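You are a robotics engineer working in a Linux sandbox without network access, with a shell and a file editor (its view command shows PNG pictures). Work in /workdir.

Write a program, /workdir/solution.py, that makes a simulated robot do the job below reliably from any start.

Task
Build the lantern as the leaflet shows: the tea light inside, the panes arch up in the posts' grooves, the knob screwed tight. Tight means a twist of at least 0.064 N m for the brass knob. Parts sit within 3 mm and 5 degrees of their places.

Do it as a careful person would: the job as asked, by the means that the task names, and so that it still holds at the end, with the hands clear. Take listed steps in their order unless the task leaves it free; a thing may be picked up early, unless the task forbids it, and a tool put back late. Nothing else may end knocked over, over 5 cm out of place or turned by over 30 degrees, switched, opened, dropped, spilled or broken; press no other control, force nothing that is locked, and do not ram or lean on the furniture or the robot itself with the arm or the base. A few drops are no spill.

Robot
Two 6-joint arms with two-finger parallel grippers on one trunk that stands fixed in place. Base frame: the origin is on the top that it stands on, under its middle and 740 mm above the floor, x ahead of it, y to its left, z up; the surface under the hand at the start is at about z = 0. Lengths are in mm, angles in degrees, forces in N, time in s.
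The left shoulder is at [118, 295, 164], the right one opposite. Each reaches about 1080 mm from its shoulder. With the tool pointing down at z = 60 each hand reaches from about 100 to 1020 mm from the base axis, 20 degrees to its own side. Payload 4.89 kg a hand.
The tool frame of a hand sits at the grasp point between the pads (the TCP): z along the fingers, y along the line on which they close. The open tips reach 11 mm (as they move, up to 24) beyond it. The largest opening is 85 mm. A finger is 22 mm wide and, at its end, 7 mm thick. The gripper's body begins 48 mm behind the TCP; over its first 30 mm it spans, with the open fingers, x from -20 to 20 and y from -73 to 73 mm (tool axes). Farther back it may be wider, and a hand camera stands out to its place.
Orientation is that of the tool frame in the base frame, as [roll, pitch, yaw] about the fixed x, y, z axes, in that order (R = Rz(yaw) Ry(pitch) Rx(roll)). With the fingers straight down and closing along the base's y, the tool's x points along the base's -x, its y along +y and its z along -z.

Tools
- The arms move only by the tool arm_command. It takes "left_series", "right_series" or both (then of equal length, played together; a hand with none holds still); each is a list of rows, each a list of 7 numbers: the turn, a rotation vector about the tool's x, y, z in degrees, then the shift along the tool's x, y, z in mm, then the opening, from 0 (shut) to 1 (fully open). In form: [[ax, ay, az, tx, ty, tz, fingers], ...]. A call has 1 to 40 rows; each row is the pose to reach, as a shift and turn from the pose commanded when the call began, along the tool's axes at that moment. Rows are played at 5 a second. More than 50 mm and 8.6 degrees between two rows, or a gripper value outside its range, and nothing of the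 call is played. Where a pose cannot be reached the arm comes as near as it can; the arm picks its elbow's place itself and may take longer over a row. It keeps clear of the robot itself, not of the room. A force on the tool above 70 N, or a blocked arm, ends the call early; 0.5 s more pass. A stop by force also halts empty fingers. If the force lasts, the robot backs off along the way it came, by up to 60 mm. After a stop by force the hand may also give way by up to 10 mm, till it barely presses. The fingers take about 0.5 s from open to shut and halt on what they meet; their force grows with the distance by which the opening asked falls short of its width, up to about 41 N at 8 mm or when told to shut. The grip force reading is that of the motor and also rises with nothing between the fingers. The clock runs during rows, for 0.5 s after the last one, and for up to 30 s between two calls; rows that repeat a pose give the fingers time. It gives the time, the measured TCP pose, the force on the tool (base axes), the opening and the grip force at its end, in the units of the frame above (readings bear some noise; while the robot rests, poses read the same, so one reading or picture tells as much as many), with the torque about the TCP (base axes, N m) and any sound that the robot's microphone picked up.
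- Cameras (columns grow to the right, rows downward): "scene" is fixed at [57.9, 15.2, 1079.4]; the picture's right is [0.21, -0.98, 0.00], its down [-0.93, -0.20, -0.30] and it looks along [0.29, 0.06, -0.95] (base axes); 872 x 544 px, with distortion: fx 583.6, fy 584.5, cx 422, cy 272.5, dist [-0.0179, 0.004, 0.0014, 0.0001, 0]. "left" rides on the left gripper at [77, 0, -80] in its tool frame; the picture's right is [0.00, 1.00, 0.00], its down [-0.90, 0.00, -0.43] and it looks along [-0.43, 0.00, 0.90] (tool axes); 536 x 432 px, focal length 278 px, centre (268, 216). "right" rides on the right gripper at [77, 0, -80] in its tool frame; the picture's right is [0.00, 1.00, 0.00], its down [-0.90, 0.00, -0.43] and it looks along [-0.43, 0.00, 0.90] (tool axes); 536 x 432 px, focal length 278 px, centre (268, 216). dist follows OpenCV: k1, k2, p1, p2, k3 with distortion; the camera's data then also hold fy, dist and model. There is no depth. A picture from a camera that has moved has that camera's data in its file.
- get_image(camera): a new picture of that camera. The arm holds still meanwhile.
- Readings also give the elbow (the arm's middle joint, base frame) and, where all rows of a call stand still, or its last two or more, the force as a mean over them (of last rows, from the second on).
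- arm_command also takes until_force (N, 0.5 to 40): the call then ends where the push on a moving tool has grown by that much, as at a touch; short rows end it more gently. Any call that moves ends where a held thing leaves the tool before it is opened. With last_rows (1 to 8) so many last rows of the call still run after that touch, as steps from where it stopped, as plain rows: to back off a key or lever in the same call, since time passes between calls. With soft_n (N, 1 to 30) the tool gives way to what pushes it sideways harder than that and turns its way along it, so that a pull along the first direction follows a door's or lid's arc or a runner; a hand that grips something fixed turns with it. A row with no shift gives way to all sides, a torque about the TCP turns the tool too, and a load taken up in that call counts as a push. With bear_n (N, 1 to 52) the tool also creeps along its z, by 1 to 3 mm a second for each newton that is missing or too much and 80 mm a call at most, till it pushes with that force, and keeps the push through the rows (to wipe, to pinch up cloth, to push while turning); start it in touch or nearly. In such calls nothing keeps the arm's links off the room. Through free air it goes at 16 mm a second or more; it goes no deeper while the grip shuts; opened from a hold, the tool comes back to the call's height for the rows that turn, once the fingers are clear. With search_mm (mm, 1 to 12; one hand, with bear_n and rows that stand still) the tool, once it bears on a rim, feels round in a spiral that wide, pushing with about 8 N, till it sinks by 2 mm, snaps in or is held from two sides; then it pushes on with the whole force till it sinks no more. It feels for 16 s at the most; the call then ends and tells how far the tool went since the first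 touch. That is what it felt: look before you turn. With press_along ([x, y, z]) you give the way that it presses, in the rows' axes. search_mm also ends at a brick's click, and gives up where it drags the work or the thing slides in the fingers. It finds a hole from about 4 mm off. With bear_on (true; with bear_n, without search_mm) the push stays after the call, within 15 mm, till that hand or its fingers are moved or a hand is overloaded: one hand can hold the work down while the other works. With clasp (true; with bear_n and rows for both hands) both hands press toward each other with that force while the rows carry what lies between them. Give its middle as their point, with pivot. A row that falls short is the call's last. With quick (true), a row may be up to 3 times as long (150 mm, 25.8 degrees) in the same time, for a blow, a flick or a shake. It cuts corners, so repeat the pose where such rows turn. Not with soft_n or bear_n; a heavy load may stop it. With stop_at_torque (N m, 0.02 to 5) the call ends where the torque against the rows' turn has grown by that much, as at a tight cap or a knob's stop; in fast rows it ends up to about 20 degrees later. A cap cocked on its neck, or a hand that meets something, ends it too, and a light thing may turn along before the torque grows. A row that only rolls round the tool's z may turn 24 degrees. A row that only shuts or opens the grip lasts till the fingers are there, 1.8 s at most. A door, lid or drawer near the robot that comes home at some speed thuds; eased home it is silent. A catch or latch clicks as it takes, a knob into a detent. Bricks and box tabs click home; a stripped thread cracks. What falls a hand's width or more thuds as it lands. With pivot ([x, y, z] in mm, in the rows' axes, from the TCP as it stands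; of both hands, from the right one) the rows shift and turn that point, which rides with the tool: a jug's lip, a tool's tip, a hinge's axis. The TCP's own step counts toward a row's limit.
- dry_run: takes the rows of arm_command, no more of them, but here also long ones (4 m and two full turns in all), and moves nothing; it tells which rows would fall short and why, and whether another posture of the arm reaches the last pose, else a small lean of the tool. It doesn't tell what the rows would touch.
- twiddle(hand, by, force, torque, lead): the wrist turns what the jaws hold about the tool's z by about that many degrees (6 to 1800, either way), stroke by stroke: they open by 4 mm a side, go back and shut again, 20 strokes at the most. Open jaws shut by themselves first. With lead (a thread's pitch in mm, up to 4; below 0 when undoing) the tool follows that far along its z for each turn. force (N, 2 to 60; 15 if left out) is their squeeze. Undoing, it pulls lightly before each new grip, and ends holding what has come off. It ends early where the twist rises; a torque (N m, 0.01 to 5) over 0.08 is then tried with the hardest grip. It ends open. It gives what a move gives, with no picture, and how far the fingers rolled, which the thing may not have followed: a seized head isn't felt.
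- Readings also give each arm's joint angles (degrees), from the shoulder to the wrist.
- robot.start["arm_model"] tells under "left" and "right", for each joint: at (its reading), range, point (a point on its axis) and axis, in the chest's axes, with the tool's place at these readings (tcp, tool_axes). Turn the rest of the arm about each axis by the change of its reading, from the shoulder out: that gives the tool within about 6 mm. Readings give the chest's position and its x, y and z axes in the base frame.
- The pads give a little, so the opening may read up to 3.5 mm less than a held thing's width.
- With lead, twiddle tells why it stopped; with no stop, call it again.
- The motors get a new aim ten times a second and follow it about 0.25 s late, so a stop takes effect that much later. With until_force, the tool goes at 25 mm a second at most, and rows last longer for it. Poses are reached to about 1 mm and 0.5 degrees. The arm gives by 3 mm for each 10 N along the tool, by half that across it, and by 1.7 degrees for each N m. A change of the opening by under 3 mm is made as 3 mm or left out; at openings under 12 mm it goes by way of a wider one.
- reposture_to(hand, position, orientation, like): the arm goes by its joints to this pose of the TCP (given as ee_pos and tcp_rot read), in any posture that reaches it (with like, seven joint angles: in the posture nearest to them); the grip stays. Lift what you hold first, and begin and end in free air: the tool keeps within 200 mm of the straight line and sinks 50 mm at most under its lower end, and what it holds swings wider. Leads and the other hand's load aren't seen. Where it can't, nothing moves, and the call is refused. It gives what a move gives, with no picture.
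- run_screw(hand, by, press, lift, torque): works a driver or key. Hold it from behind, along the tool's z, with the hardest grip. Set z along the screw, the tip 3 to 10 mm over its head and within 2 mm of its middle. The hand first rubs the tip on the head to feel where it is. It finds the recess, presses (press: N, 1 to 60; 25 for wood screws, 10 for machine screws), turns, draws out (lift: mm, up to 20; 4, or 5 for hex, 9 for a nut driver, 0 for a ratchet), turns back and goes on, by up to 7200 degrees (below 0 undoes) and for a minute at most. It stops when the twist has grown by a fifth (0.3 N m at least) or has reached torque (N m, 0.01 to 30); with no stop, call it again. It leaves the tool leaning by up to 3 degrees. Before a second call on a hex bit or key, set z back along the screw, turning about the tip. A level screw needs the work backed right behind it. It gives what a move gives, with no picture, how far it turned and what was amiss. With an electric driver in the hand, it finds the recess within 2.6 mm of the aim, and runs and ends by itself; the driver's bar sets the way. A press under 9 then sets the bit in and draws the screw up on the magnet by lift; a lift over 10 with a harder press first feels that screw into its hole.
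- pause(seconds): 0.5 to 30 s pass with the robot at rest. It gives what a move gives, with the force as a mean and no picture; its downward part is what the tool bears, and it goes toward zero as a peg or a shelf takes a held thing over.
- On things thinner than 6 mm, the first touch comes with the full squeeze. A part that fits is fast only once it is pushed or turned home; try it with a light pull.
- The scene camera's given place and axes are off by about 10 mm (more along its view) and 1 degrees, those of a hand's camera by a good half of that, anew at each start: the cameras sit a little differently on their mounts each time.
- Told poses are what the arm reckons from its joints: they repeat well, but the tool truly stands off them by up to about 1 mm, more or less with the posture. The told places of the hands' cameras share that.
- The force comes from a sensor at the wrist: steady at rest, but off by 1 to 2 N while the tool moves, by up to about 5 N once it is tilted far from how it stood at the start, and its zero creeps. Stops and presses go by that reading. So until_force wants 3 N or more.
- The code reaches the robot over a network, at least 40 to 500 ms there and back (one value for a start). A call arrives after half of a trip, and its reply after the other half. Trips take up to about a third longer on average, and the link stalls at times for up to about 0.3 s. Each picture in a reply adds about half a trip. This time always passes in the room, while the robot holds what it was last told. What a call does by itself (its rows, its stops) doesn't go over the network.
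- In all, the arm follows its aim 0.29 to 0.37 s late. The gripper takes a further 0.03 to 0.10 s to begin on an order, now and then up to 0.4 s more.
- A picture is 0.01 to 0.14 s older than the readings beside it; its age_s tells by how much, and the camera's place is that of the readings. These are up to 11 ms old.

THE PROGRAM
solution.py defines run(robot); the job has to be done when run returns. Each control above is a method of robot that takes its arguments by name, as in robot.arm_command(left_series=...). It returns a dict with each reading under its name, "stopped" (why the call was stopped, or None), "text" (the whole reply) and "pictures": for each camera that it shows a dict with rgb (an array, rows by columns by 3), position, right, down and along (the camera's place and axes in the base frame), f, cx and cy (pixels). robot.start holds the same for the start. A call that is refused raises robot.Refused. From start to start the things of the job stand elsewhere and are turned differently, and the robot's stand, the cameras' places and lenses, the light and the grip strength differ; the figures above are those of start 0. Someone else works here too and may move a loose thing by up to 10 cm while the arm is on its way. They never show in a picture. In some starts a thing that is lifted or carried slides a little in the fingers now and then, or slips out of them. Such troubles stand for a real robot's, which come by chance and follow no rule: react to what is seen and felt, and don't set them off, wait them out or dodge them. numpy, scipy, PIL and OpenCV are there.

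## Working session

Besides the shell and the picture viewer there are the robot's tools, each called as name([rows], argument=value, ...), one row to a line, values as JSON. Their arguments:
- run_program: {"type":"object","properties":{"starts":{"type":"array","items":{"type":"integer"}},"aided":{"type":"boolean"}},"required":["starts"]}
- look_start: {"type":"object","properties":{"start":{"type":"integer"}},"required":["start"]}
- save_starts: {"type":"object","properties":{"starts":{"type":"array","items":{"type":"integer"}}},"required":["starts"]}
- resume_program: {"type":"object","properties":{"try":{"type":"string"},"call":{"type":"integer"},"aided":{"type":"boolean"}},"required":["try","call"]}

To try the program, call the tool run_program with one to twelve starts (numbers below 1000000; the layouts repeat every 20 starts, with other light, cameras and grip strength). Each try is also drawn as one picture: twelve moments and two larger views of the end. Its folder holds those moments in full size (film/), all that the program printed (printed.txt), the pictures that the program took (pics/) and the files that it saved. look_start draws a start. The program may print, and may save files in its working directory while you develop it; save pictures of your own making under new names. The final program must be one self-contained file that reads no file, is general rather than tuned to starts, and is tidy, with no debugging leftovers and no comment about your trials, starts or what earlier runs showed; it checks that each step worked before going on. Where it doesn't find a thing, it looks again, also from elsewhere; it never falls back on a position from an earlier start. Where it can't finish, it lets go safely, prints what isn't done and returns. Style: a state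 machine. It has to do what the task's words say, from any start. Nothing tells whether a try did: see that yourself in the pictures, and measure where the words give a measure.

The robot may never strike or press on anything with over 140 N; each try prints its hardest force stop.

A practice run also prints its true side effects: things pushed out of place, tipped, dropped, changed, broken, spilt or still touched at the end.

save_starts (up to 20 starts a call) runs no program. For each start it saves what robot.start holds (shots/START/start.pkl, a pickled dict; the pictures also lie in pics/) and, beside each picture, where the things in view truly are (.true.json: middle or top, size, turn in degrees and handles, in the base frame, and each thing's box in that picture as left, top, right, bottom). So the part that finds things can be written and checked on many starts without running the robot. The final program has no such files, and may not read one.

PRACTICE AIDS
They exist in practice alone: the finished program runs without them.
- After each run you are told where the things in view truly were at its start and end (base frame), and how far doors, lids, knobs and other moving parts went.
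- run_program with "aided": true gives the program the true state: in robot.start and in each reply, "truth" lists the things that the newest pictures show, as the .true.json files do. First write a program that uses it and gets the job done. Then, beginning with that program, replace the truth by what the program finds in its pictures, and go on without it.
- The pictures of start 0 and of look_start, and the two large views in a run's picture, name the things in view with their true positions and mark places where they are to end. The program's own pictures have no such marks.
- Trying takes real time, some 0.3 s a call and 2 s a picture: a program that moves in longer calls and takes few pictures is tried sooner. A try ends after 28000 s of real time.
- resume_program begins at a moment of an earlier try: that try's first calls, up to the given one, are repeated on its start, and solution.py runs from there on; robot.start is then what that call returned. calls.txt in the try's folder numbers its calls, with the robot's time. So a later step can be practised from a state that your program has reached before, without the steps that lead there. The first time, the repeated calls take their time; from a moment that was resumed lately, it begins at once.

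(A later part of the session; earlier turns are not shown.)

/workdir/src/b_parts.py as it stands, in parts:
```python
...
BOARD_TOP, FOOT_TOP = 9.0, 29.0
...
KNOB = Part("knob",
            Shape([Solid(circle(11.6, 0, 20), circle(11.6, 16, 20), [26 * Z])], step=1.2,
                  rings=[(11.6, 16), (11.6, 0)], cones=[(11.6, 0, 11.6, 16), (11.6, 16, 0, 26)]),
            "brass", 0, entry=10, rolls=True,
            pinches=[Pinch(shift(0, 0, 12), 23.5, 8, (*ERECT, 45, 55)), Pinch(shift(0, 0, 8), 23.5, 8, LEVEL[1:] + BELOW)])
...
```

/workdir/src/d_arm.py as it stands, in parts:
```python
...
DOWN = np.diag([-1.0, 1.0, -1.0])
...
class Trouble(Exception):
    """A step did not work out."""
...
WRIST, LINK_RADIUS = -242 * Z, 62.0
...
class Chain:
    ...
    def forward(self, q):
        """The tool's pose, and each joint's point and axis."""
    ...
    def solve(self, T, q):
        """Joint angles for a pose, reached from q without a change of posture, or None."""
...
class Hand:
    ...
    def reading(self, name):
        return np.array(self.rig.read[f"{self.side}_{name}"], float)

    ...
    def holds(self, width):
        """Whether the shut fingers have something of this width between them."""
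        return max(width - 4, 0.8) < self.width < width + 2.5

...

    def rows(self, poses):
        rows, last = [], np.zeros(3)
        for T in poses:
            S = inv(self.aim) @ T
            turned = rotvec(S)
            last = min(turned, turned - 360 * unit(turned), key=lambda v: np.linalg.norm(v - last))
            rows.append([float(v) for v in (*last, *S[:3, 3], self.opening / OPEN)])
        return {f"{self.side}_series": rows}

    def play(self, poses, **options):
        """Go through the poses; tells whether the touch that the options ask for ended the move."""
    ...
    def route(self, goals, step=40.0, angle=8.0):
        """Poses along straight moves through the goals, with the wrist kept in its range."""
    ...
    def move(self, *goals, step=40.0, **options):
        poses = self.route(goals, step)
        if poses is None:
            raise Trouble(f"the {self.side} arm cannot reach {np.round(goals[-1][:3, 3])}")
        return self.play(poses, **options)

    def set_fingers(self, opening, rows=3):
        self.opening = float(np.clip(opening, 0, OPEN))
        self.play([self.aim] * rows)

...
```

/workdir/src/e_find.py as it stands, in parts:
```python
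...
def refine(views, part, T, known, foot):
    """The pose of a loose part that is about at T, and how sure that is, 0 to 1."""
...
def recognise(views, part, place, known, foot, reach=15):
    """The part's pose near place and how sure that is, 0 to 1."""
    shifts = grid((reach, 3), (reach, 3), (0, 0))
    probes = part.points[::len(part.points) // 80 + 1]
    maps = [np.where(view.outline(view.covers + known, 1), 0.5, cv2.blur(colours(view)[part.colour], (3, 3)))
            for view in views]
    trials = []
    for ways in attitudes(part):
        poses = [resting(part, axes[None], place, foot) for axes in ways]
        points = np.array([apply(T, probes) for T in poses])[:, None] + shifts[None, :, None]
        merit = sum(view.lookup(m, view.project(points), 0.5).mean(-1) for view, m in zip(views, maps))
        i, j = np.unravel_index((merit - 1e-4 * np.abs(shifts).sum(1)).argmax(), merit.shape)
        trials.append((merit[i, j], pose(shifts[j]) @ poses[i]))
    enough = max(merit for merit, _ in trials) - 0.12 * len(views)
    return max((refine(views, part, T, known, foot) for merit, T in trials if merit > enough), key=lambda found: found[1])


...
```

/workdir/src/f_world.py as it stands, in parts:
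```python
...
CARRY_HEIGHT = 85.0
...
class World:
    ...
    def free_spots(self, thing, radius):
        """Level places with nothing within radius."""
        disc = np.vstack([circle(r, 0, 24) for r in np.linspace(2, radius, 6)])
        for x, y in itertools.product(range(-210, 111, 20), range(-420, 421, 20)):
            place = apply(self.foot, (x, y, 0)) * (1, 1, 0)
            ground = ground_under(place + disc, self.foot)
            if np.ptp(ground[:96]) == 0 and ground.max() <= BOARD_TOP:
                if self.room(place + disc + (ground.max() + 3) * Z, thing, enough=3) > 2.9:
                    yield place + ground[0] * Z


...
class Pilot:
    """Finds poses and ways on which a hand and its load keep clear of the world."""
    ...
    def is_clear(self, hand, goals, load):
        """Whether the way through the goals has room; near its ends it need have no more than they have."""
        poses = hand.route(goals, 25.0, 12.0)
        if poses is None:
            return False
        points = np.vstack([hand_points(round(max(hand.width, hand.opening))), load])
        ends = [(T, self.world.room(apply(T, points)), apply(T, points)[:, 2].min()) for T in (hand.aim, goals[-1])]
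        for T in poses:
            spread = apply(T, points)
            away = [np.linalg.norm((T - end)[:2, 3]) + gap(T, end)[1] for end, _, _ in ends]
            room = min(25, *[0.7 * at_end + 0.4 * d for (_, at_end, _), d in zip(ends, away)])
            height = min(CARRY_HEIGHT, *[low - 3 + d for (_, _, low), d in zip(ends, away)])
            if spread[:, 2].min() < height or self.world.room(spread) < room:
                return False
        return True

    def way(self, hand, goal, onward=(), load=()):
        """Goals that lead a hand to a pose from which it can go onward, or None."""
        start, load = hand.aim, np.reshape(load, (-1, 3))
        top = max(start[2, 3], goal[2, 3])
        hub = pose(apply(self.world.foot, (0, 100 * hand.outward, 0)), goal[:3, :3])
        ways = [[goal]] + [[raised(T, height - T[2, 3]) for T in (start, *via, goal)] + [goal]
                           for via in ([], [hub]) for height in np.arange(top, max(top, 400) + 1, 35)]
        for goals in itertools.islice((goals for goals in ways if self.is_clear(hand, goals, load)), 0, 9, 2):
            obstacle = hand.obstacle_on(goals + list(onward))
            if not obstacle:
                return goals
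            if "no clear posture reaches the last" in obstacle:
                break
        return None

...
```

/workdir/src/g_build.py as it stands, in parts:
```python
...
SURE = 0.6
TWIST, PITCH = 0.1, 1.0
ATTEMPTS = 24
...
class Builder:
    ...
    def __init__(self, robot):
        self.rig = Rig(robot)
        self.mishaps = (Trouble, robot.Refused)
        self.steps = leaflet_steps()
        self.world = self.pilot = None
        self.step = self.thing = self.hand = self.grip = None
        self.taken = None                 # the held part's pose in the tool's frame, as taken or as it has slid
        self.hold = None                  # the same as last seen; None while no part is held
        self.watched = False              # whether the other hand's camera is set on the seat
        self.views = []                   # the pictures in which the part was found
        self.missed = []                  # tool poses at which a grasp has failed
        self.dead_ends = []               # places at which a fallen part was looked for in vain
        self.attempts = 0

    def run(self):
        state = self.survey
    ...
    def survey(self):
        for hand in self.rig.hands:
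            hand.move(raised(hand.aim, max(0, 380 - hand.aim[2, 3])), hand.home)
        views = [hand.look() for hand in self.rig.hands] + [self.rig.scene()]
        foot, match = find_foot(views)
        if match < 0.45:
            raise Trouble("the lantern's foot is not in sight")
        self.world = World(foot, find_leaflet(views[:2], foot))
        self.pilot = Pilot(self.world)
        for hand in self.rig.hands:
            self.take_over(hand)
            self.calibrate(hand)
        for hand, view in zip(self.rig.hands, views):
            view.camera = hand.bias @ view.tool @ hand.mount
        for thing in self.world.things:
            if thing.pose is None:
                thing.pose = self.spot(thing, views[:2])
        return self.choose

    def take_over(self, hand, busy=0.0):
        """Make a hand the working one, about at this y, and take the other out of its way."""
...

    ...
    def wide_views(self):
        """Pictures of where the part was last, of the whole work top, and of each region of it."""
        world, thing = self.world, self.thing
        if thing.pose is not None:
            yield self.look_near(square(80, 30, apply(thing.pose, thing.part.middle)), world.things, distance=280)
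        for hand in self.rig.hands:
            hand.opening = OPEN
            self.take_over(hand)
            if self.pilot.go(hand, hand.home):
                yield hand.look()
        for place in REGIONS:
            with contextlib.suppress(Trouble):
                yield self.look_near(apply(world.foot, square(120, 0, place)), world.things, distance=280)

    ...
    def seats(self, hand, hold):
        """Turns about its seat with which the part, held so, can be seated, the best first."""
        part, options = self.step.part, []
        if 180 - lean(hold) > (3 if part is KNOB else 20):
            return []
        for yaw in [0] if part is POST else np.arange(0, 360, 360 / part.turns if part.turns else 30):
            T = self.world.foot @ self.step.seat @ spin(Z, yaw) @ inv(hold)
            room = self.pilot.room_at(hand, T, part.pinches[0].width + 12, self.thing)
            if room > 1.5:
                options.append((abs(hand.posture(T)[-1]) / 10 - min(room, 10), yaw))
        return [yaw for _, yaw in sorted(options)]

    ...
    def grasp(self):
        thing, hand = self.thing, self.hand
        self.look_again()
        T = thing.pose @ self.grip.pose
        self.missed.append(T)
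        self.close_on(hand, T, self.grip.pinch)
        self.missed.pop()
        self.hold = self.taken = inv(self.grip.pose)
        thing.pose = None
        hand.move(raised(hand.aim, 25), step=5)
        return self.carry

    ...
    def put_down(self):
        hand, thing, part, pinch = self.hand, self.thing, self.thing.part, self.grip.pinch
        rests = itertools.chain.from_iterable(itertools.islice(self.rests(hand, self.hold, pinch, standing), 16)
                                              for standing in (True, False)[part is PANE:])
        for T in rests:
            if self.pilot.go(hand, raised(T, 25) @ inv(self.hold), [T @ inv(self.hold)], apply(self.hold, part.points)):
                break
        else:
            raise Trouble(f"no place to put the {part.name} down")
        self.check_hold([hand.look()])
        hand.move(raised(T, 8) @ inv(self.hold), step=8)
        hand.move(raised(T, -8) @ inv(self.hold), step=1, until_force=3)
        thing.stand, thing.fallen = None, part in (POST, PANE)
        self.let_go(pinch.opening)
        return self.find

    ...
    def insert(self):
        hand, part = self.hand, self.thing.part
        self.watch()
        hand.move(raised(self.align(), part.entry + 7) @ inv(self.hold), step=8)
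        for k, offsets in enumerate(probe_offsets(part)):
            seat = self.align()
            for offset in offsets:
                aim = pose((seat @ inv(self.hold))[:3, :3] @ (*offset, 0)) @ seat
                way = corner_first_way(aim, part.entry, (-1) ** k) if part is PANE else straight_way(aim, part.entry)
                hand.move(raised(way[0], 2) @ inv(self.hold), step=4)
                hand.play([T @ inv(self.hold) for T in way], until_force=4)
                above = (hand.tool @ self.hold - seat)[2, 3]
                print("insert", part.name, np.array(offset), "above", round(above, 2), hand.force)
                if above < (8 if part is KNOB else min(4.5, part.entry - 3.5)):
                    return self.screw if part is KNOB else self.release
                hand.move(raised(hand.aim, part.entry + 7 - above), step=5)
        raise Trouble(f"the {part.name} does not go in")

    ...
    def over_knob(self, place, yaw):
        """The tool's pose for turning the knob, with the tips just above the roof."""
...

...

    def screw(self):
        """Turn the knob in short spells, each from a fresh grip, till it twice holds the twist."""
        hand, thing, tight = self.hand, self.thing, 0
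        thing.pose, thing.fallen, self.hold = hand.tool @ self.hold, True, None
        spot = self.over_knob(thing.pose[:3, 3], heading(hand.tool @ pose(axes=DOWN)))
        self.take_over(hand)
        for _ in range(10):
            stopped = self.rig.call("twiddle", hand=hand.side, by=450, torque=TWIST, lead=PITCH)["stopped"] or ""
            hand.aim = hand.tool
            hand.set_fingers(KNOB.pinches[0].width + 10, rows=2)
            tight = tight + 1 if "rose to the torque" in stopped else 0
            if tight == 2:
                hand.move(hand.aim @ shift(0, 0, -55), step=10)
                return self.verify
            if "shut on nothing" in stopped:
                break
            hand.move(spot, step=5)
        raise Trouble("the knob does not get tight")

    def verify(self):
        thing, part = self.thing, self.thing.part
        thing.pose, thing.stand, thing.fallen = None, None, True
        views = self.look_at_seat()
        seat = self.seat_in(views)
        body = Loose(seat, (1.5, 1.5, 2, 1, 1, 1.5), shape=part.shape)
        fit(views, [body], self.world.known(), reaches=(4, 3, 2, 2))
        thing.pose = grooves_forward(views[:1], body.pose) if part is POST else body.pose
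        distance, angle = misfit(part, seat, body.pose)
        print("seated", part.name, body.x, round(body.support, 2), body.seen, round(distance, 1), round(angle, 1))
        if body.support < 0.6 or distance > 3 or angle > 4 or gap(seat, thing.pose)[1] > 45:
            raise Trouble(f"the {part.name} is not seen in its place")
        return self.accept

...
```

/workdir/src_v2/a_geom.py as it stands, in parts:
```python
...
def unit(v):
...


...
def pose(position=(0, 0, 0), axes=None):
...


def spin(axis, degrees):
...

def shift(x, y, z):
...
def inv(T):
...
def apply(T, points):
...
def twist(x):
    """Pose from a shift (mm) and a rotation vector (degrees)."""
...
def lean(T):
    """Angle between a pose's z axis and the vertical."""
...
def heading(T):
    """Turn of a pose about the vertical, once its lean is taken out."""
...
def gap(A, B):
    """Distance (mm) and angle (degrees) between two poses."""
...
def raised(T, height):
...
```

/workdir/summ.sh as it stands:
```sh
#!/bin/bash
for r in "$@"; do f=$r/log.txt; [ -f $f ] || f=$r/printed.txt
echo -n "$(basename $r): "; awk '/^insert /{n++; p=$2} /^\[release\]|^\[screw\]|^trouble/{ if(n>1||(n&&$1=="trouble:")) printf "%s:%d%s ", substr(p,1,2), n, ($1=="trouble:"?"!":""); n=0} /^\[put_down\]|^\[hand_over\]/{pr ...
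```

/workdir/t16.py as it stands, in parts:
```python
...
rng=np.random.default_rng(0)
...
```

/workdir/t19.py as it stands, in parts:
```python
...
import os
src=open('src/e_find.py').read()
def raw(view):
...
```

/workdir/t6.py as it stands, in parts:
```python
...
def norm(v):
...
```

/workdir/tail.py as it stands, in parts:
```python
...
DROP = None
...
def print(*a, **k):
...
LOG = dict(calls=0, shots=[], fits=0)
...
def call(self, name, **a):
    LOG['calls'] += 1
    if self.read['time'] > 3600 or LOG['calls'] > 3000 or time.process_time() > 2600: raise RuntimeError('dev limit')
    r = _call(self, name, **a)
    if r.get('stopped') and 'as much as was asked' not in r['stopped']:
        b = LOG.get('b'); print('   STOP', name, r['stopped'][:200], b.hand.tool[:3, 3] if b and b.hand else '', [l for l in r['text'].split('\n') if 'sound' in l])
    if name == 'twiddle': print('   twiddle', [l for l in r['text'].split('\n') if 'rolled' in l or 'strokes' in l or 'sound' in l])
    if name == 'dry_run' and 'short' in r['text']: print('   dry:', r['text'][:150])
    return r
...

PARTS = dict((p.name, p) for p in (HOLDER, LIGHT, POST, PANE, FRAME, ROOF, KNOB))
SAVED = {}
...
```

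```bash
cd /workdir && python3 - <<'E'
import re
def sub(f,a,b,n=1):
    s=open(f).read(); assert s.count(a)>=1,(f,a); open(f,'w').write(s.replace(a,b,n))
sub('src/d_arm.py','''    def rows(self, poses):''','''    def room_from_arm(self, points, q):
        """How far points keep from the arm's base, shoulder and upper arm."""
        _, joints, axes = self.chain.forward(q)
        upper = joints[2] - joints[1]
        line = [joints[0] * (1, 1, 0), joints[0], joints[1], joints[1] + upper - axes[1] * (upper @ axes[1])]
        middle = np.vstack([np.linspace(a, b, 12) for a, b in zip(line, line[1:])])
        return cKDTree(middle).query(points)[0].min(initial=np.inf) - LINK_RADIUS - 8

    def rows(self, poses):''')
sub('src/f_world.py','''        ends = [(T, self.world.room(apply(T, points)), apply(T, points)[:, 2].min()) for T in (hand.aim, goals[-1])]
        for T in poses:
            spread = apply(T, points)
            away = [np.linalg.norm((T - end)[:2, 3]) + gap(T, end)[1] for end, _, _ in ends]
            room = min(25, *[0.7 * at_end + 0.4 * d for (_, at_end, _), d in zip(ends, away)])
            height = min(CARRY_HEIGHT, *[low - 3 + d for (_, _, low), d in zip(ends, away)])
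            if spread[:, 2].min() < height or self.world.room(spread) < room:
                return False
        return True
''','''        ends = [(T, self.world.room(apply(T, points)), apply(T, points)[:, 2].min()) for T in (hand.aim, goals[-1])]
        q = hand.joints
        from_arm = min(25, hand.room_from_arm(apply(hand.aim, load), q) - 3)
        for T in poses:
            spread = apply(T, points)
            away = [np.linalg.norm((T - end)[:2, 3]) + gap(T, end)[1] for end, _, _ in ends]
            room = min(25, *[0.7 * at_end + 0.4 * d for (_, at_end, _), d in zip(ends, away)])
            height = min(CARRY_HEIGHT, *[low - 3 + d for (_, _, low), d in zip(ends, away)])
            if spread[:, 2].min() < height or self.world.room(spread) < room:
                return False
            if len(load):
                q = hand.chain.solve(T, q)
                if q is None or hand.room_from_arm(apply(T, load), q) < from_arm:
                    return False
        return True
''')
sub('src/f_world.py','''        ways = [[goal]] + [[raised(T, height - T[2, 3]) for T in (start, *via, goal)] + [goal]
                           for via in ([], [hub]) for height in np.arange(top, max(top, 400) + 1, 35)]
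''','''        outward = pose(80 * unit((start[:3, 3] - hand.base) * (1, 1, 0)) + 80 * Z) @ start
        ways = [[goal]] + [[first] + [raised(T, height - T[2, 3]) for T in (first, *via, goal)] + [goal]
                           for first, via in ((start, []), (outward, []), (start, [hub]), (outward, [hub]))
                           for height in np.arange(top, max(top, 400) + 1, 35) if height >= first[2, 3]]
''')
sub('src/f_world.py','''            if np.ptp(ground[:96]) == 0 and ground.max() <= BOARD_TOP:''','''            if place[0] > 140 and np.ptp(ground[:96]) == 0 and ground.max() <= BOARD_TOP:''')
sub('src/e_find.py','''    return max((refine(views, part, T, known, foot) for merit, T in trials if merit > enough), key=lambda found: found[1])
''','''    found = [refine(views, part, T, known, foot) for merit, T in trials if merit > enough]
    found += [refine(views, part, T @ part.flip, known, foot) for T, sure in found if lean(T) > 55 and sure > 0.4]
    return max(found, key=lambda f: f[1])
''')
g='src/g_build.py'
sub(g,"(3 if part is KNOB else 20)","(3 if part is KNOB else 35)")
sub(g,"TWIST, PITCH = 0.1, 1.0","TWIST, PITCH = 0.12, 1.0")
sub(g,'''        world, thing = self.world, self.thing
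        for view in self.wide_views():
''','''        world, thing = self.world, self.thing
        thing.fallen |= self.attempts > 3
        for view in self.wide_views():
''')
sub(g,'''        hand.move(raised(T, 8) @ inv(self.hold), step=8)
        hand.move(raised(T, -8) @ inv(self.hold), step=1, until_force=3)
''','''        if not hand.move(raised(T, 6) @ inv(self.hold), step=3, until_force=4):
            hand.move(raised(T, -8) @ inv(self.hold), step=1, until_force=3)
''')
sub(g,'''        self.attempts = 0

    def run''','''        self.attempts = 0                 # at this step
        self.refusals = 0                 # how often the part, held as it is, has not gone in

    def run''')
sub(g,'''        self.hold = self.taken = inv(self.grip.pose)
        thing.pose = None
''','''        self.hold = self.taken = inv(self.grip.pose)
        thing.pose, self.refusals = None, 0
''')
sub(g,'''        raise Trouble(f"the {part.name} does not go in")''','''        self.refusals += 1
        raise Trouble(f"the {part.name} does not go in")''')
sub(g,'''            self.take_over(hand)
            return self.carry
''','''            self.take_over(hand)
            return self.carry if self.refusals < 3 else self.put_down
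''')
s=open(g).read()
a=s.index('    def screw(self):'); b=s.index('    def verify(self):')
s=s[:a]+'''    def screw(self):
        """Run the knob down in short spells, each from a fresh grip, till it holds the twist."""
        hand, thing = self.hand, self.thing
        thing.pose, thing.fallen, self.hold = hand.tool @ self.hold, True, None
        spot = self.over_knob(thing.pose[:3, 3], heading(hand.tool @ pose(axes=DOWN)))
        self.take_over(hand)
        for _ in range(10):
            stopped = self.rig.call("twiddle", hand=hand.side, by=450, torque=TWIST / 2, lead=PITCH)["stopped"] or ""
            if "shut on nothing" in stopped:
                break
            hand.aim = hand.tool
            hand.set_fingers(KNOB.pinches[0].width + 10, rows=2)
            hand.move(spot, step=5)
            if stopped and self.tighten():
                hand.move(hand.aim @ shift(0, 0, -55), step=10)
                return self.verify
        raise Trouble("the knob does not get tight")

    def tighten(self):
        """Give the knob a slow last turn, and tell whether the twist has risen to what is asked."""
        hand, pinch = self.hand, KNOB.pinches[0]
        hand.set_fingers(0)
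        before = hand.reading("moment")[2]
        self.rig.call("arm_command", **hand.rows([hand.aim @ spin(Z, a) for a in range(1, 41)]), stop_at_torque=TWIST)
        tight = hand.holds(pinch.width) and hand.reading("moment")[2] - before > 0.75 * TWIST
        hand.aim = hand.tool
        hand.set_fingers(pinch.width + 10)
        return tight

'''+s[b:]
open(g,'w').write(s)
t=open('tail.py').read()
t=t.replace('''    if name == 'twiddle': print(''','''    if 'stop_at_torque' in a: print('   torque', r['stopped'], r['left_moment'], r['right_moment'], [l for l in r['text'].split('\\n') if 'sound' in l])
    if name == 'twiddle': print(''')
t=t.replace('''PARTS = dict(''','''_go = Pilot.go
def go(self, hand, goal, onward=(), load=()):
    b = LOG.get('b')
    if DROP and len(load) and sys._getframe(1).f_code.co_name == 'carry':
        k = b.steps.index(b.step)
        if 'rng' not in LOG:
            LOG['rng'] = rng = np.random.default_rng(abs(int(b.rig.hands[0].mount[0, 3] * 1e4)) + DROP[1])
            LOG['drops'] = {int(rng.choice(group)) for group in DROP[0]}
            print('DROPS', LOG['drops'])
        if k in LOG['drops']:
            goals = self.way(hand, goal, onward, load)
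            if goals is None: return False
            LOG['drops'].discard(k)
            poses = hand.route(goals)
            n = 1 + int(LOG['rng'].random() ** 1.3 * len(poses))
            hand.play(poses[:n])
            print('DROP', b.thing.part.name, n, 'of', len(poses), 'at', apply(hand.tool @ b.hold, b.thing.part.middle))
            hand.set_fingers(b.grip.pinch.width + 8)
            raise Trouble('forced drop')
    return _go(self, hand, goal, onward, load)
Pilot.go = go

PARTS = dict(''',1)
open('tail.py','w').write(t)
E
cat > drop.sh <<'E'
#!/bin/bash
# drop.sh "spec" : dev build with forced drops
cd /workdir; sed "s#^DROP = None#DROP = $1#" tail.py > /tmp/tail_d.py; ./mk.sh /tmp/tail_d.py
E
chmod +x drop.sh; python3 t25.py | head -5;  python3 t23.py 015_start19 | tail; ./drop.sh "([[0],[1],[2,3,4,5]],0)"
```

```text
(0, 0, -24.0) 23.99999999999997 [ 199.82 -371.87   91.5 ] 155.92771184906064
[[  59.9  -419.8   164.1 ]
 [ 112.03 -292.02  164.1 ]
 [-168.72 -318.97  507.96]
 [ 163.86 -454.68  351.09]
015_start19 57 approach candle holder lean 0 left (0, 0, 0.0) slant 0 toollean 180 t 1.1
015_start19 86 approach tea light lean 90 left (1, 0, -100.0) slant 100 toollean 168 t 2.9
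```

run_program(starts=[1,2,3,4,6,7], aided=true)

```text
start 1: the program ran to its end; ended at 1822 s after 859 calls; force stops 0; side effects: lantern knob is still touched; picture: runs/018_start1/film.png
truly, at the start (base frame, mm): brass candle holder middle [289.0, 258.0, 19.0], turned 63.0 degrees; battery tea light middle [286.0, 22.0, 36.0], turned 119.0 degrees; grooved post middle [375.0, 305.0, 69.0], turned -90.0 degrees; grooved post middle [445.0, 305.0, 69.0], turned 0.0 degrees; grooved post middle [375.0, 235.0, 69.0], turned 0.0 degrees; grooved post middle [445.0, 235.0, 69.0], turned 180.0 degrees; stamped acetate pane middle [448.0, -110.0, 61.0], turned -90.0 degrees; stamped acetate pane middle [378.0, -110.0, 61.0], turned -90.0 degrees; stamped acetate pane middle [448.0, -220.0, 61.0], turned -90.0 degrees; stamped acetate pane middle [378.0, -220.0, 61.0], turned -90.0 degrees; square lantern frame middle [295.0, -90.0, 16.0], turned -90.0 degrees; lantern roof middle [291.0, -231.0, 38.0], turned 14.0 degrees; brass knob middle [220.0, 289.0, 13.0], turned 1.0 degrees; lantern leaflet middle [635.0, 59.0, 133.0], turned -91.0 degrees; lantern foot middle [385.0, 55.0, 19.0], turned -90.0 degrees; lantern board middle [375.0, 55.0, 14.0], turned -90.0 degrees
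truly, at the end (base frame, mm): brass candle holder middle [385.0, 55.0, 32.0], turned 29.0 degrees; battery tea light middle [385.0, 55.0, 52.0], turned 102.0 degrees; grooved post middle [425.0, 15.0, 74.0], turned -91.0 degrees; grooved post middle [345.0, 95.0, 74.0], turned 89.0 degrees; grooved post middle [345.0, 15.0, 74.0], turned 180.0 degrees; grooved post middle [425.0, 95.0, 74.0], turned -1.0 degrees; stamped acetate pane middle [345.0, 56.0, 81.0], turned 89.0 degrees; stamped acetate pane middle [386.0, 95.0, 81.0], turned 179.0 degrees; stamped acetate pane middle [425.0, 54.0, 81.0], turned 89.0 degrees; stamped acetate pane middle [384.0, 15.0, 81.0], turned 179.0 degrees; square lantern frame middle [385.0, 55.0, 132.0], turned -91.0 degrees; lantern roof middle [316.0, 385.0, 379.0], turned 60.0 degrees; brass knob middle [339.0, 385.0, 401.0], turned 60.0 degrees
18 troubles; ['not done: knob']

start 2: the program ran to its end; ended at 409 s after 306 calls; force stops 0; side effects: none; picture: runs/018_start2/film.png
truly, at the start (base frame, mm): brass candle holder middle [282.0, 286.0, 19.0], turned -133.0 degrees; battery tea light middle [219.0, -27.0, 32.0], turned -49.0 degrees; grooved post middle [375.0, 255.0, 69.0], turned -90.0 degrees; grooved post middle [445.0, 255.0, 69.0], turned 0.0 degrees; grooved post middle [375.0, 185.0, 69.0], turned 0.0 degrees; grooved post middle [445.0, 185.0, 69.0], turned -180.0 degrees; stamped acetate pane middle [448.0, -160.0, 61.0], turned -90.0 degrees; stamped acetate pane middle [378.0, -160.0, 61.0], turned -90.0 degrees; stamped acetate pane middle [448.0, -270.0, 61.0], turned -90.0 degrees; stamped acetate pane middle [378.0, -270.0, 61.0], turned -90.0 degrees; square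 lantern frame middle [295.0, -140.0, 16.0], turned -90.0 degrees; lantern roof middle [292.0, -272.0, 38.0], turned -90.0 degrees; brass knob middle [236.0, 139.0, 22.0], turned -168.0 degrees; lantern leaflet middle [638.0, -56.0, 133.0], turned -89.0 degrees; lantern foot middle [385.0, 5.0, 19.0], turned -90.0 degrees; lantern board middle [375.0, 5.0, 14.0], turned -90.0 degrees
truly, at the end (base frame, mm): brass candle holder middle [385.0, 5.0, 32.0], turned -111.0 degrees; battery tea light middle [219.0, -27.0, 32.0], turned -49.0 degrees; grooved post middle [375.0, 255.0, 69.0], turned -90.0 degrees; grooved post middle [445.0, 255.0, 69.0], turned 0.0 degrees; grooved post middle [375.0, 185.0, 69.0], turned 0.0 degrees; grooved post middle [445.0, 185.0, 69.0], turned -180.0 degrees; stamped acetate pane middle [448.0, -160.0, 61.0], turned -90.0 degrees; stamped acetate pane middle [378.0, -160.0, 61.0], turned -90.0 degrees; stamped acetate pane middle [448.0, -270.0, 61.0], turned -90.0 degrees; stamped acetate pane middle [378.0, -270.0, 61.0], turned -90.0 degrees; square lantern frame middle [295.0, -140.0, 16.0], turned -90.0 degrees; lantern roof middle [292.0, -272.0, 38.0], turned -90.0 degrees; brass knob middle [236.0, 139.0, 22.0], turned -168.0 degrees
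9 troubles; ['not done: candle holder, tea light, post, post, post, post, pane, pane, pane, pane, frame, roof, knob']

start 3: the program ran to its end; ended at 2028 s after 991 calls; force stops 0; side effects: none; picture: runs/018_start3/film.png
truly, at the start (base frame, mm): brass candle holder middle [274.0, -49.0, 19.0], turned -144.0 degrees; battery tea light middle [207.0, 153.0, 27.0], turned -142.0 degrees; grooved post middle [375.0, 155.0, 69.0], turned -90.0 degrees; grooved post middle [445.0, 155.0, 69.0], turned 0.0 degrees; grooved post middle [375.0, 85.0, 69.0], turned 0.0 degrees; grooved post middle [445.0, 85.0, 69.0], turned -180.0 degrees; stamped acetate pane middle [448.0, -260.0, 61.0], turned -90.0 degrees; stamped acetate pane middle [378.0, -260.0, 61.0], turned -90.0 degrees; stamped acetate pane middle [448.0, -370.0, 61.0], turned -90.0 degrees; stamped acetate pane middle [378.0, -370.0, 61.0], turned -90.0 degrees; square lantern frame middle [281.0, -244.0, 16.0], turned -174.0 degrees; lantern roof middle [292.0, -372.0, 38.0], turned -90.0 degrees; brass knob middle [264.0, 46.0, 22.0], turned -77.0 degrees; lantern leaflet middle [644.0, -96.0, 133.0], turned -91.0 degrees; lantern foot middle [385.0, -95.0, 19.0], turned -90.0 degrees; lantern board middle [375.0, -95.0, 14.0], turned -90.0 degrees
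truly, at the end (base frame, mm): brass candle holder middle [386.0, -95.0, 32.0], turned -54.0 degrees; battery tea light middle [386.0, -94.0, 52.0], turned 133.0 degrees; grooved post middle [425.0, -135.0, 74.0], turned -91.0 degrees; grooved post middle [346.0, -54.0, 74.0], turned 89.0 degrees; grooved post middle [345.0, -135.0, 74.0], turned 179.0 degrees; grooved post middle [426.0, -55.0, 74.0], turned -1.0 degrees; stamped acetate pane middle [345.0, -95.0, 81.0], turned 89.0 degrees; stamped acetate pane middle [386.0, -55.0, 81.0], turned -1.0 degrees; stamped acetate pane middle [385.0, -135.0, 81.0], turned 179.0 degrees; square lantern frame middle [385.0, -95.0, 132.0], turned 179.0 degrees; lantern roof middle [385.0, -95.0, 161.0], turned -92.0 degrees; brass knob middle [385.0, -95.0, 193.0], turned 101.0 degrees
12 troubles; ['not done: knob']

start 4: the program ran to its end; ended at 2775 s after 1226 calls; force stops 0; side effects: none; picture: runs/018_start4/film.png
truly, at the start (base frame, mm): brass candle holder middle [205.0, 3.0, 10.0], turned 115.0 degrees; battery tea light middle [242.0, -88.0, 36.0], turned -134.0 degrees; grooved post middle [375.0, 105.0, 69.0], turned -90.0 degrees; grooved post middle [445.0, 105.0, 69.0], turned 0.0 degrees; grooved post middle [375.0, 35.0, 69.0], turned 0.0 degrees; grooved post middle [445.0, 35.0, 69.0], turned 180.0 degrees; stamped acetate pane middle [448.0, -310.0, 61.0], turned -90.0 degrees; stamped acetate pane middle [378.0, -310.0, 61.0], turned -90.0 degrees; stamped acetate pane middle [448.0, -420.0, 61.0], turned -90.0 degrees; stamped acetate pane middle [378.0, -420.0, 61.0], turned -90.0 degrees; square lantern frame middle [243.0, -208.0, 16.0], turned -165.0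 degrees; lantern roof middle [305.0, -372.0, 38.0], turned -23.0 degrees; brass knob middle [271.0, 141.0, 22.0], turned -15.0 degrees; lantern leaflet middle [644.0, -248.0, 133.0], turned -90.0 degrees; lantern foot middle [385.0, -145.0, 19.0], turned -90.0 degrees; lantern board middle [375.0, -145.0, 14.0], turned -90.0 degrees
truly, at the end (base frame, mm): brass candle holder middle [385.0, -144.0, 32.0], turned 113.0 degrees; battery tea light middle [385.0, -144.0, 52.0], turned 60.0 degrees; grooved post middle [425.0, -186.0, 74.0], turned -92.0 degrees; grooved post middle [346.0, -104.0, 74.0], turned 88.0 degrees; grooved post middle [344.0, -184.0, 74.0], turned 178.0 degrees; grooved post middle [426.0, -106.0, 74.0], turned -1.0 degrees; stamped acetate pane middle [345.0, -143.0, 81.0], turned -92.0 degrees; stamped acetate pane middle [386.0, -105.0, 81.0], turned -2.0 degrees; stamped acetate pane middle [384.0, -185.0, 81.0], turned 178.0 degrees; square lantern frame middle [385.0, -145.0, 132.0], turned 178.0 degrees; lantern roof middle [385.0, -145.0, 161.0], turned 87.0 degrees; brass knob middle [385.0, -145.0, 193.0], turned -49.0 degrees
12 troubles; ['not done: knob']

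start 6: the program ran to its end; ended at 1705 s after 873 calls; force stops 0; side effects: none; picture: runs/018_start6/film.png
truly, at the start (base frame, mm): brass candle holder middle [151.0, 187.0, 19.0], turned -69.0 degrees; battery tea light middle [185.0, -4.0, 36.0], turned -66.0 degrees; grooved post middle [275.0, 155.0, 69.0], turned -90.0 degrees; grooved post middle [345.0, 155.0, 69.0], turned 0.0 degrees; grooved post middle [275.0, 85.0, 69.0], turned 0.0 degrees; grooved post middle [345.0, 85.0, 69.0], turned -180.0 degrees; stamped acetate pane middle [349.0, -260.0, 61.0], turned -90.0 degrees; stamped acetate pane middle [279.0, -260.0, 61.0], turned -90.0 degrees; stamped acetate pane middle [351.0, -370.0, 61.0], turned -90.0 degrees; stamped acetate pane middle [281.0, -370.0, 61.0], turned -90.0 degrees; square lantern frame middle [196.0, -240.0, 16.0], turned -90.0 degrees; lantern roof middle [193.0, -372.0, 38.0], turned -90.0 degrees; brass knob middle [165.0, -151.0, 22.0], turned -45.0 degrees; lantern leaflet middle [532.0, -82.0, 133.0], turned -90.0 degrees; lantern foot middle [286.0, -95.0, 19.0], turned -90.0 degrees; lantern board middle [276.0, -95.0, 14.0], turned -90.0 degrees
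truly, at the end (base frame, mm): brass candle holder middle [286.0, -94.0, 32.0], turned -26.0 degrees; battery tea light middle [287.0, -94.0, 52.0], turned -67.0 degrees; grooved post middle [326.0, -135.0, 74.0], turned -91.0 degrees; grooved post middle [246.0, -55.0, 74.0], turned 89.0 degrees; grooved post middle [246.0, -135.0, 74.0], turned 180.0 degrees; grooved post middle [326.0, -55.0, 74.0], turned 0.0 degrees; stamped acetate pane middle [246.0, -94.0, 81.0], turned 89.0 degrees; stamped acetate pane middle [286.0, -55.0, 81.0], turned -1.0 degrees; stamped acetate pane middle [285.0, -135.0, 81.0], turned -1.0 degrees; square lantern frame middle [286.0, -95.0, 132.0], turned 89.0 degrees; lantern roof middle [286.0, -95.0, 161.0], turned -2.0 degrees; brass knob middle [286.0, -95.0, 193.0], turned -32.0 degrees
11 troubles; ['not done: knob']

start 7: the program ran to its end; ended at 302 s after 163 calls; force stops 0; side effects: none; picture: runs/018_start7/film.png
truly, at the start (base frame, mm): brass candle holder middle [168.0, 200.0, 15.0], turned -171.0 degrees; battery tea light middle [279.0, 107.0, 36.0], turned 104.0 degrees; grooved post middle [325.0, 255.0, 69.0], turned -90.0 degrees; grooved post middle [395.0, 255.0, 69.0], turned 0.0 degrees; grooved post middle [325.0, 185.0, 69.0], turned 0.0 degrees; grooved post middle [395.0, 185.0, 69.0], turned 180.0 degrees; stamped acetate pane middle [398.0, -160.0, 61.0], turned -90.0 degrees; stamped acetate pane middle [328.0, -160.0, 61.0], turned -90.0 degrees; stamped acetate pane middle [398.0, -270.0, 61.0], turned -90.0 degrees; stamped acetate pane middle [328.0, -270.0, 61.0], turned -90.0 degrees; square lantern frame middle [157.0, -17.0, 14.0], turned 127.0 degrees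; lantern roof middle [226.0, -227.0, 38.0], turned 38.0 degrees; brass knob middle [194.0, 147.0, 22.0], turned -15.0 degrees; lantern leaflet middle [586.0, -39.0, 133.0], turned -89.0 degrees; lantern foot middle [335.0, 5.0, 19.0], turned -90.0 degrees; lantern board middle [325.0, 5.0, 14.0], turned -90.0 degrees
truly, at the end (base frame, mm): brass candle holder middle [335.0, 5.0, 32.0], turned -107.0 degrees; battery tea light middle [328.0, 19.0, 69.0], turned 154.0 degrees; grooved post middle [325.0, 255.0, 69.0], turned -90.0 degrees; grooved post middle [395.0, 255.0, 69.0], turned 0.0 degrees; grooved post middle [325.0, 185.0, 69.0], turned 0.0 degrees; grooved post middle [395.0, 185.0, 69.0], turned 180.0 degrees; stamped acetate pane middle [398.0, -160.0, 61.0], turned -90.0 degrees; stamped acetate pane middle [328.0, -160.0, 61.0], turned -90.0 degrees; stamped acetate pane middle [398.0, -270.0, 61.0], turned -90.0 degrees; stamped acetate pane middle [328.0, -270.0, 61.0], turned -90.0 degrees; square lantern frame middle [157.0, -17.0, 14.0], turned 127.0 degrees; lantern roof middle [226.0, -227.0, 38.0], turned 38.0 degrees; brass knob middle [194.0, 147.0, 22.0], turned -15.0 degrees
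12 troubles; ['not done: tea light, post, post, post, post, pane, pane, pane, pane, frame, roof, knob']
```

```bash
cd /workdir; ./summ.sh runs/018_*; grep -E "torque|twiddle" runs/018_start3/log.txt | head -14 | cut -c1-200
```

```text
018_start1: po:2 put_(knob) put_(knob) put_(knob) put_(knob) put_(knob) put_(knob) put_(knob) put_(knob) put_(knob) put_(knob) put_(knob) 
      3 trouble: forced drop
      1 trouble: stopped in row 5 (right hand): the held thing left the tool; the commanded pose is now the measured one
      2 trouble: the knob does not get tight
      1 trouble: no hand can look for the knob
      1 trouble: the knob is not in sight
      1 trouble: the knob does not get tight
      9 trouble: no place to put the knob down
018_start2: 
      1 trouble: forced drop
      1 trouble: no hand can look for the candle holder
      1 trouble: the candle holder is not in sight
      1 trouble: no hand can look for the candle holder
      1 trouble: the candle holder is not in sight
      1 trouble: no hand can look for the candle holder
      1 trouble: the candle holder is not in sight
      1 trouble: no hand can look for the candle holder
018_start3: po:4 po:3 put_(knob) 
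      3 trouble: forced drop
      1 trouble: the knob does not get tight
      1 trouble: the right arm cannot reach [395. -86. 208.]
      1 trouble: no hand can look for the knob
      1 trouble: the knob is not in sight
      1 trouble: stopped in row 9 (right hand): the held thing left the tool; the commanded pose is now the measured one
      2 trouble: the knob does not get tight
      1 trouble: no hand can look for the knob
018_start4: po:4 po:2 
      1 trouble: forced drop
      1 trouble: the fingers met something on the way to the candle holder
      2 trouble: forced drop
      8 trouble: the knob does not get tight
018_start6: put_(candle) po:2 
      3 trouble: forced drop
      1 trouble: the knob does not get tight
      1 trouble: no hand can look for the knob
      1 trouble: the knob is not in sight
      1 trouble: the knob is not where it was
      1 trouble: no hand can look for the knob
      1 trouble: the knob is not in sight
      1 trouble: no hand can look for the knob
018_start7: 
      2 trouble: forced drop
     10 trouble: no hand can look for the tea light
   twiddle ['fingers rolled: 450.0', 'strokes: 4']
   twiddle ['fingers rolled: 450.0', 'strokes: 4']
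   twiddle ['fingers rolled: 450.0', 'strokes: 4']
   twiddle ['fingers rolled: 450.0', 'strokes: 4']
   STOP twiddle the twist at the wrist rose to the torque asked for [385.1  -93.9  207.87] []
   twiddle ['fingers rolled: 358.0', 'strokes: 5']
   STOP arm_command stopped in row 6 (left hand): the torque grew by the amount asked; the commanded pose is now the measured one [385.1  -93.9  208.07] []
   torque stopped in row 6 (left hand): the torque grew by the amount asked; the commanded pose is now the measured one [0.17, 0.0, 0.08] [-0.08, 0.1, 0.04] []
   STOP twiddle the twist at the wrist rose to the torque asked for [385.1  -93.8  208.17] []
   twiddle ['fingers rolled: 1.0', 'strokes: 2']
   STOP arm_command stopped in row 6 (left hand): the torque grew by the amount asked; the commanded pose is now the measured one [384.9  -93.9  208.17] []
   torque stopped in row 6 (left hand): the torque grew by the amount asked; the commanded pose is now the measured one [0.17, 0.05, 0.06] [-0.03, 0.14, 0.02] []
   STOP twiddle the twist at the wrist rose to the torque asked for [384.8  -93.8  208.27] []
   twiddle ['fingers rolled: 1.0', 'strokes: 2']
```

```bash
cd /workdir && ls -ld --time-style=full-iso runs/016* runs/017* runs/018* | awk '{print $7,$9}'; for s in 1 3 4 6; do echo "== $s"; grep -vE "fit |true-held|cpu|dry:|twiddle|torque" runs/018_start$s/log.txt | awk '/^DROP /{p=1} /^\[insert\]/{p=0} p' | cut -c1-150; done | head -150
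```

```text
11:56:28.042705563 runs/016_start0
11:56:27.346705533 runs/016_start19
11:59:13.142712526 runs/016_start5
12:00:06.274714767 runs/016_start6
12:32:53.342797735 runs/017_start5
13:40:37.210969142 runs/018_start1
12:45:23.710829384 runs/018_start2
13:48:08.874988193 runs/018_start3
14:11:08.179046369 runs/018_start4
13:35:09.862955335 runs/018_start6
12:43:29.218824555 runs/018_start7
== 1
DROP candle holder 5 of 27 at [288.66 258.44 168.78]
trouble: forced drop
[recover] call 66 t=106 candle holder left
[find] call 68 t=109 candle holder left
   at [288.46 258.44  19.  ] lean 0.0 yaw 0.0 [([289.0, 258.0, 19.0], 0, 68.0)]
[search] call 68 t=109 candle holder left
   at [288.3  260.69  19.  ] lean 0.0 yaw 0.0 [([289.0, 258.0, 19.0], 0, 68.0)]
[examine] call 71 t=110 candle holder left
   at [289.03 258.48  19.3 ] lean 1.3 yaw -19.8 [([289.0, 258.0, 19.0], 0, 68.0)]
[approach] call 81 t=133 candle holder left
[grasp] call 83 t=142 candle holder left
[carry] call 87 t=148 candle holder left
DROP tea light 1 of 12 at [285.36  21.88  51.75]
trouble: forced drop
[recover] call 119 t=196 tea light left
[find] call 122 t=201 tea light left
   at [285.36  21.78  36.  ] lean 0.0 yaw 0.0 [([286.0, 22.0, 36.0], 0, 118.0)]
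[search] call 122 t=201 tea light left
   at [287.94  23.53  36.  ] lean 0.0 yaw 0.0 [([286.0, 22.0, 36.0], 0, 118.0)]
[examine] call 125 t=202 tea light left
   at [285.7   21.89  35.41] lean 0.4 yaw -103.7 [([286.0, 22.0, 36.0], 0, 118.0)]
[approach] call 134 t=225 tea light left
[grasp] call 136 t=234 tea light left
[carry] call 140 t=242 tea light left
DROP post 5 of 18 at [374.1  303.8  221.82]
trouble: forced drop
[recover] call 252 t=398 post left
[find] call 254 t=401 post left
   at [374.2 303.8  69. ] lean 0.0 yaw 0.0 [([386.0, 305.0, 69.0], 12, -90.0)]
[find_in_rack] call 254 t=401 post left
   at [374.2 303.8  69. ] lean 0.0 yaw 0.0 [([386.0, 305.0, 69.0], 12, -90.0)]
[search] call 257 t=403 post left
   at [397.39 260.52  20.31] lean 0.0 yaw 0.0 [([386.0, 305.0, 69.0], 12, -90.0)]
[examine] call 260 t=404 post left
   at [385.75 304.41  69.31] lean 11.7 yaw 88.1 [([386.0, 305.0, 69.0], 12, -90.0)]
[approach] call 271 t=434 post left
[grasp] call 273 t=447 post left
[carry] call 277 t=454 post left
== 3
DROP candle holder 15 of 23 at [344.34 -77.46  98.53]
trouble: forced drop
[recover] call 66 t=107 candle holder right
[find] call 68 t=110 candle holder right
   at [344.28 -77.47  19.  ] lean 0.0 yaw 0.0 [([344.0, -78.0, 39.0], 0, -45.0)]
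[search] call 68 t=110 candle holder right
   at [355.59 -83.15  19.  ] lean 0.0 yaw 0.0 [([344.0, -78.0, 39.0], 0, -45.0)]
[examine] call 71 t=111 candle holder right
   at [344.36 -77.65  39.16] lean 0.3 yaw -21.7 [([344.0, -78.0, 39.0], 0, -45.0)]
[approach] call 81 t=133 candle holder right
[grasp] call 83 t=142 candle holder right
[carry] call 87 t=148 candle holder right
DROP tea light 8 of 12 at [317.35  -0.72 118.97]
trouble: forced drop
[recover] call 119 t=196 tea light left
[find] call 121 t=198 tea light left
   at [317.92  -0.96  36.  ] lean 0.0 yaw 0.0 [([319.0, -2.0, 36.0], 0, -148.0)]
[search] call 121 t=198 tea light left
   at [321.13  -1.    36.  ] lean 0.0 yaw 0.0 [([319.0, -2.0, 36.0], 0, -148.0)]
[examine] call 126 t=205 tea light right
   at [318.58  -1.59  35.07] lean 0.7 yaw -71.7 [([319.0, -2.0, 36.0], 0, -148.0)]
[approach] call 137 t=236 tea light right
[grasp] call 139 t=244 tea light right
[carry] call 143 t=251 tea light right
DROP post 3 of 33 at [373.9   85.9  157.74]
trouble: forced drop
[recover] call 235 t=374 post left
[find] call 237 t=377 post left
   at [373.9  85.9  69. ] lean 0.0 yaw 0.0 [([383.0, 85.0, 69.0], 8, 0.0)]
[find_in_rack] call 237 t=377 post left
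   at [373.9  85.9  69. ] lean 0.0 yaw 0.0 [([383.0, 85.0, 69.0], 8, 0.0)]
[search] call 240 t=379 post left
   at [341.97  84.6   20.31] lean 0.0 yaw 0.0 [([383.0, 85.0, 69.0], 8, 0.0)]
[examine] call 243 t=380 post left
   at [382.27  84.85  69.5 ] lean 7.9 yaw -179.1 [([383.0, 85.0, 69.0], 8, 0.0)]
[approach] call 253 t=408 post left
[grasp] call 255 t=420 post left
[carry] call 259 t=426 post left
== 4
DROP candle holder 6 of 10 at [295.03 -71.22  98.96]
trouble: forced drop
[recover] call 68 t=105 candle holder left
[find] call 70 t=108 candle holder left
   at [295.23 -71.42  19.  ] lean 0.0 yaw 0.0 [([295.0, -71.0, 19.0], 0, 108.0)]
[search] call 70 t=108 candle holder left
   at [297.71 -71.29  19.  ] lean 0.0 yaw 0.0 [([295.0, -71.0, 19.0], 0, 108.0)]
[examine] call 75 t=115 candle holder right
   at [295.58 -71.57  19.11] lean 0.4 yaw 37.2 [([295.0, -71.0, 19.0], 0, 108.0)]
[approach] call 85 t=141 candle holder right
[grasp] call 87 t=150 candle holder right
trouble: the fingers met something on the way to the candle holder
[recover] call 89 t=152 candle holder right
[find] call 92 t=156 candle holder right
   at [295.82 -71.71  18.69] lean 0.4 yaw 37.2 [([295.0, -71.0, 19.0], 0, 108.0)]
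[search] call 92 t=156 candle holder right
   at [296.53 -73.27  19.  ] lean 0.0 yaw 0.0 [([295.0, -71.0, 19.0], 0, 108.0)]
[examine] call 95 t=157 candle holder right
   at [295.34 -71.41  19.29] lean 0.4 yaw -6.5 [([295.0, -71.0, 19.0], 0, 108.0)]
[approach] call 104 t=180 candle holder right
[grasp] call 106 t=189 candle holder right
[carry] call 110 t=195 candle holder right
DROP tea light 1 of 19 at [241.82 -88.1   51.18]
trouble: forced drop
[recover] call 159 t=270 tea light right
[find] call 162 t=275 tea light right
   at [241.82 -88.1   36.  ] lean 0.0 yaw 0.0 [([242.0, -88.0, 36.0], 0, -135.0)]
[search] call 162 t=275 tea light right
   at [241.94 -89.94  36.  ] lean 0.0 yaw 0.0 [([242.0, -88.0, 36.0], 0, -135.0)]
[examine] call 165 t=276 tea light right
   at [241.75 -88.75  35.04] lean 0.4 yaw 13.7 [([242.0, -88.0, 36.0], 0, -135.0)]
[approach] call 174 t=295 tea light right
[grasp] call 176 t=305 tea light right
[carry] call 180 t=312 tea light right
DROP post 1 of 27 at [444.31  33.31  93.3 ]
trouble: forced drop
[recover] call 210 t=351 post left
[find] call 213 t=355 post left
   at [444.31  33.31  69.  ] lean 0.0 yaw 0.0 [([445.0, 35.0, 69.0], 0, 179.0)]
[find_in_rack] call 213 t=355 post left
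   at [445.82  34.06  68.7 ] lean 0.0 yaw -0.4 [([445.0, 35.0, 69.0], 0, 179.0)]
[approach] call 216 t=357 post left
[grasp] call 218 t=359 post left
[carry] call 222 t=365 post left
== 6
DROP candle holder 7 of 16 at [184.46 116.31 169.32]
trouble: forced drop
[recover] call 68 t=123 candle holder left
[find] call 70 t=126 candle holder left
   at [184.45 116.47  19.  ] lean 0.0 yaw 0.0 [([185.0, 116.0, 19.0], 0, -65.0)]
[search] call 70 t=126 candle holder left
   at [184.42 113.67  19.  ] lean 0.0 yaw 0.0 [([185.0, 116.0, 19.0], 0, -65.0)]
[examine] call 73 t=128 candle holder left
   at [185.8  116.97  22.46] lean 47.2 yaw 5.2 [([185.0, 116.0, 19.0], 0, -65.0)]
[approach] call 84 t=164 candle holder left
[grasp] call 86 t=179 candle holder left
[carry] call 90 t=187 candle holder left
[put_down] call 90 t=187 candle holder left
   at [174.9  185.46  32.17] lean 89.9 yaw 44.9 [([161.0, 177.0, 19.0], 0, -25.0)]
[find] call 97 t=200 candle holder left
   at [160.72 177.34  18.95] lean 0.1 yaw 0.8 [([161.0, 177.0, 19.0], 0, -25.0)]
[approach] call 103 t=210 candle holder left
[grasp] call 105 t=215 candle holder left
[carry] call 109 t=222 candle holder left
DROP tea light 2 of 27 at [182.48  -4.67  85.49]
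trouble: forced drop
[recover] call 141 t=276 tea light right
[find] call 143 t=280 tea light right
   at [182.58  -4.37  36.  ] lean 0.0 yaw 0.0 [([184.0, -4.0, 36.0], 0, -72.0)]
[search] call 143 t=280 tea light right
   at [182.11  -4.79  36.  ] lean 0.0 yaw 0.0 [([184.0, -4.0, 36.0], 0, -72.0)]
```

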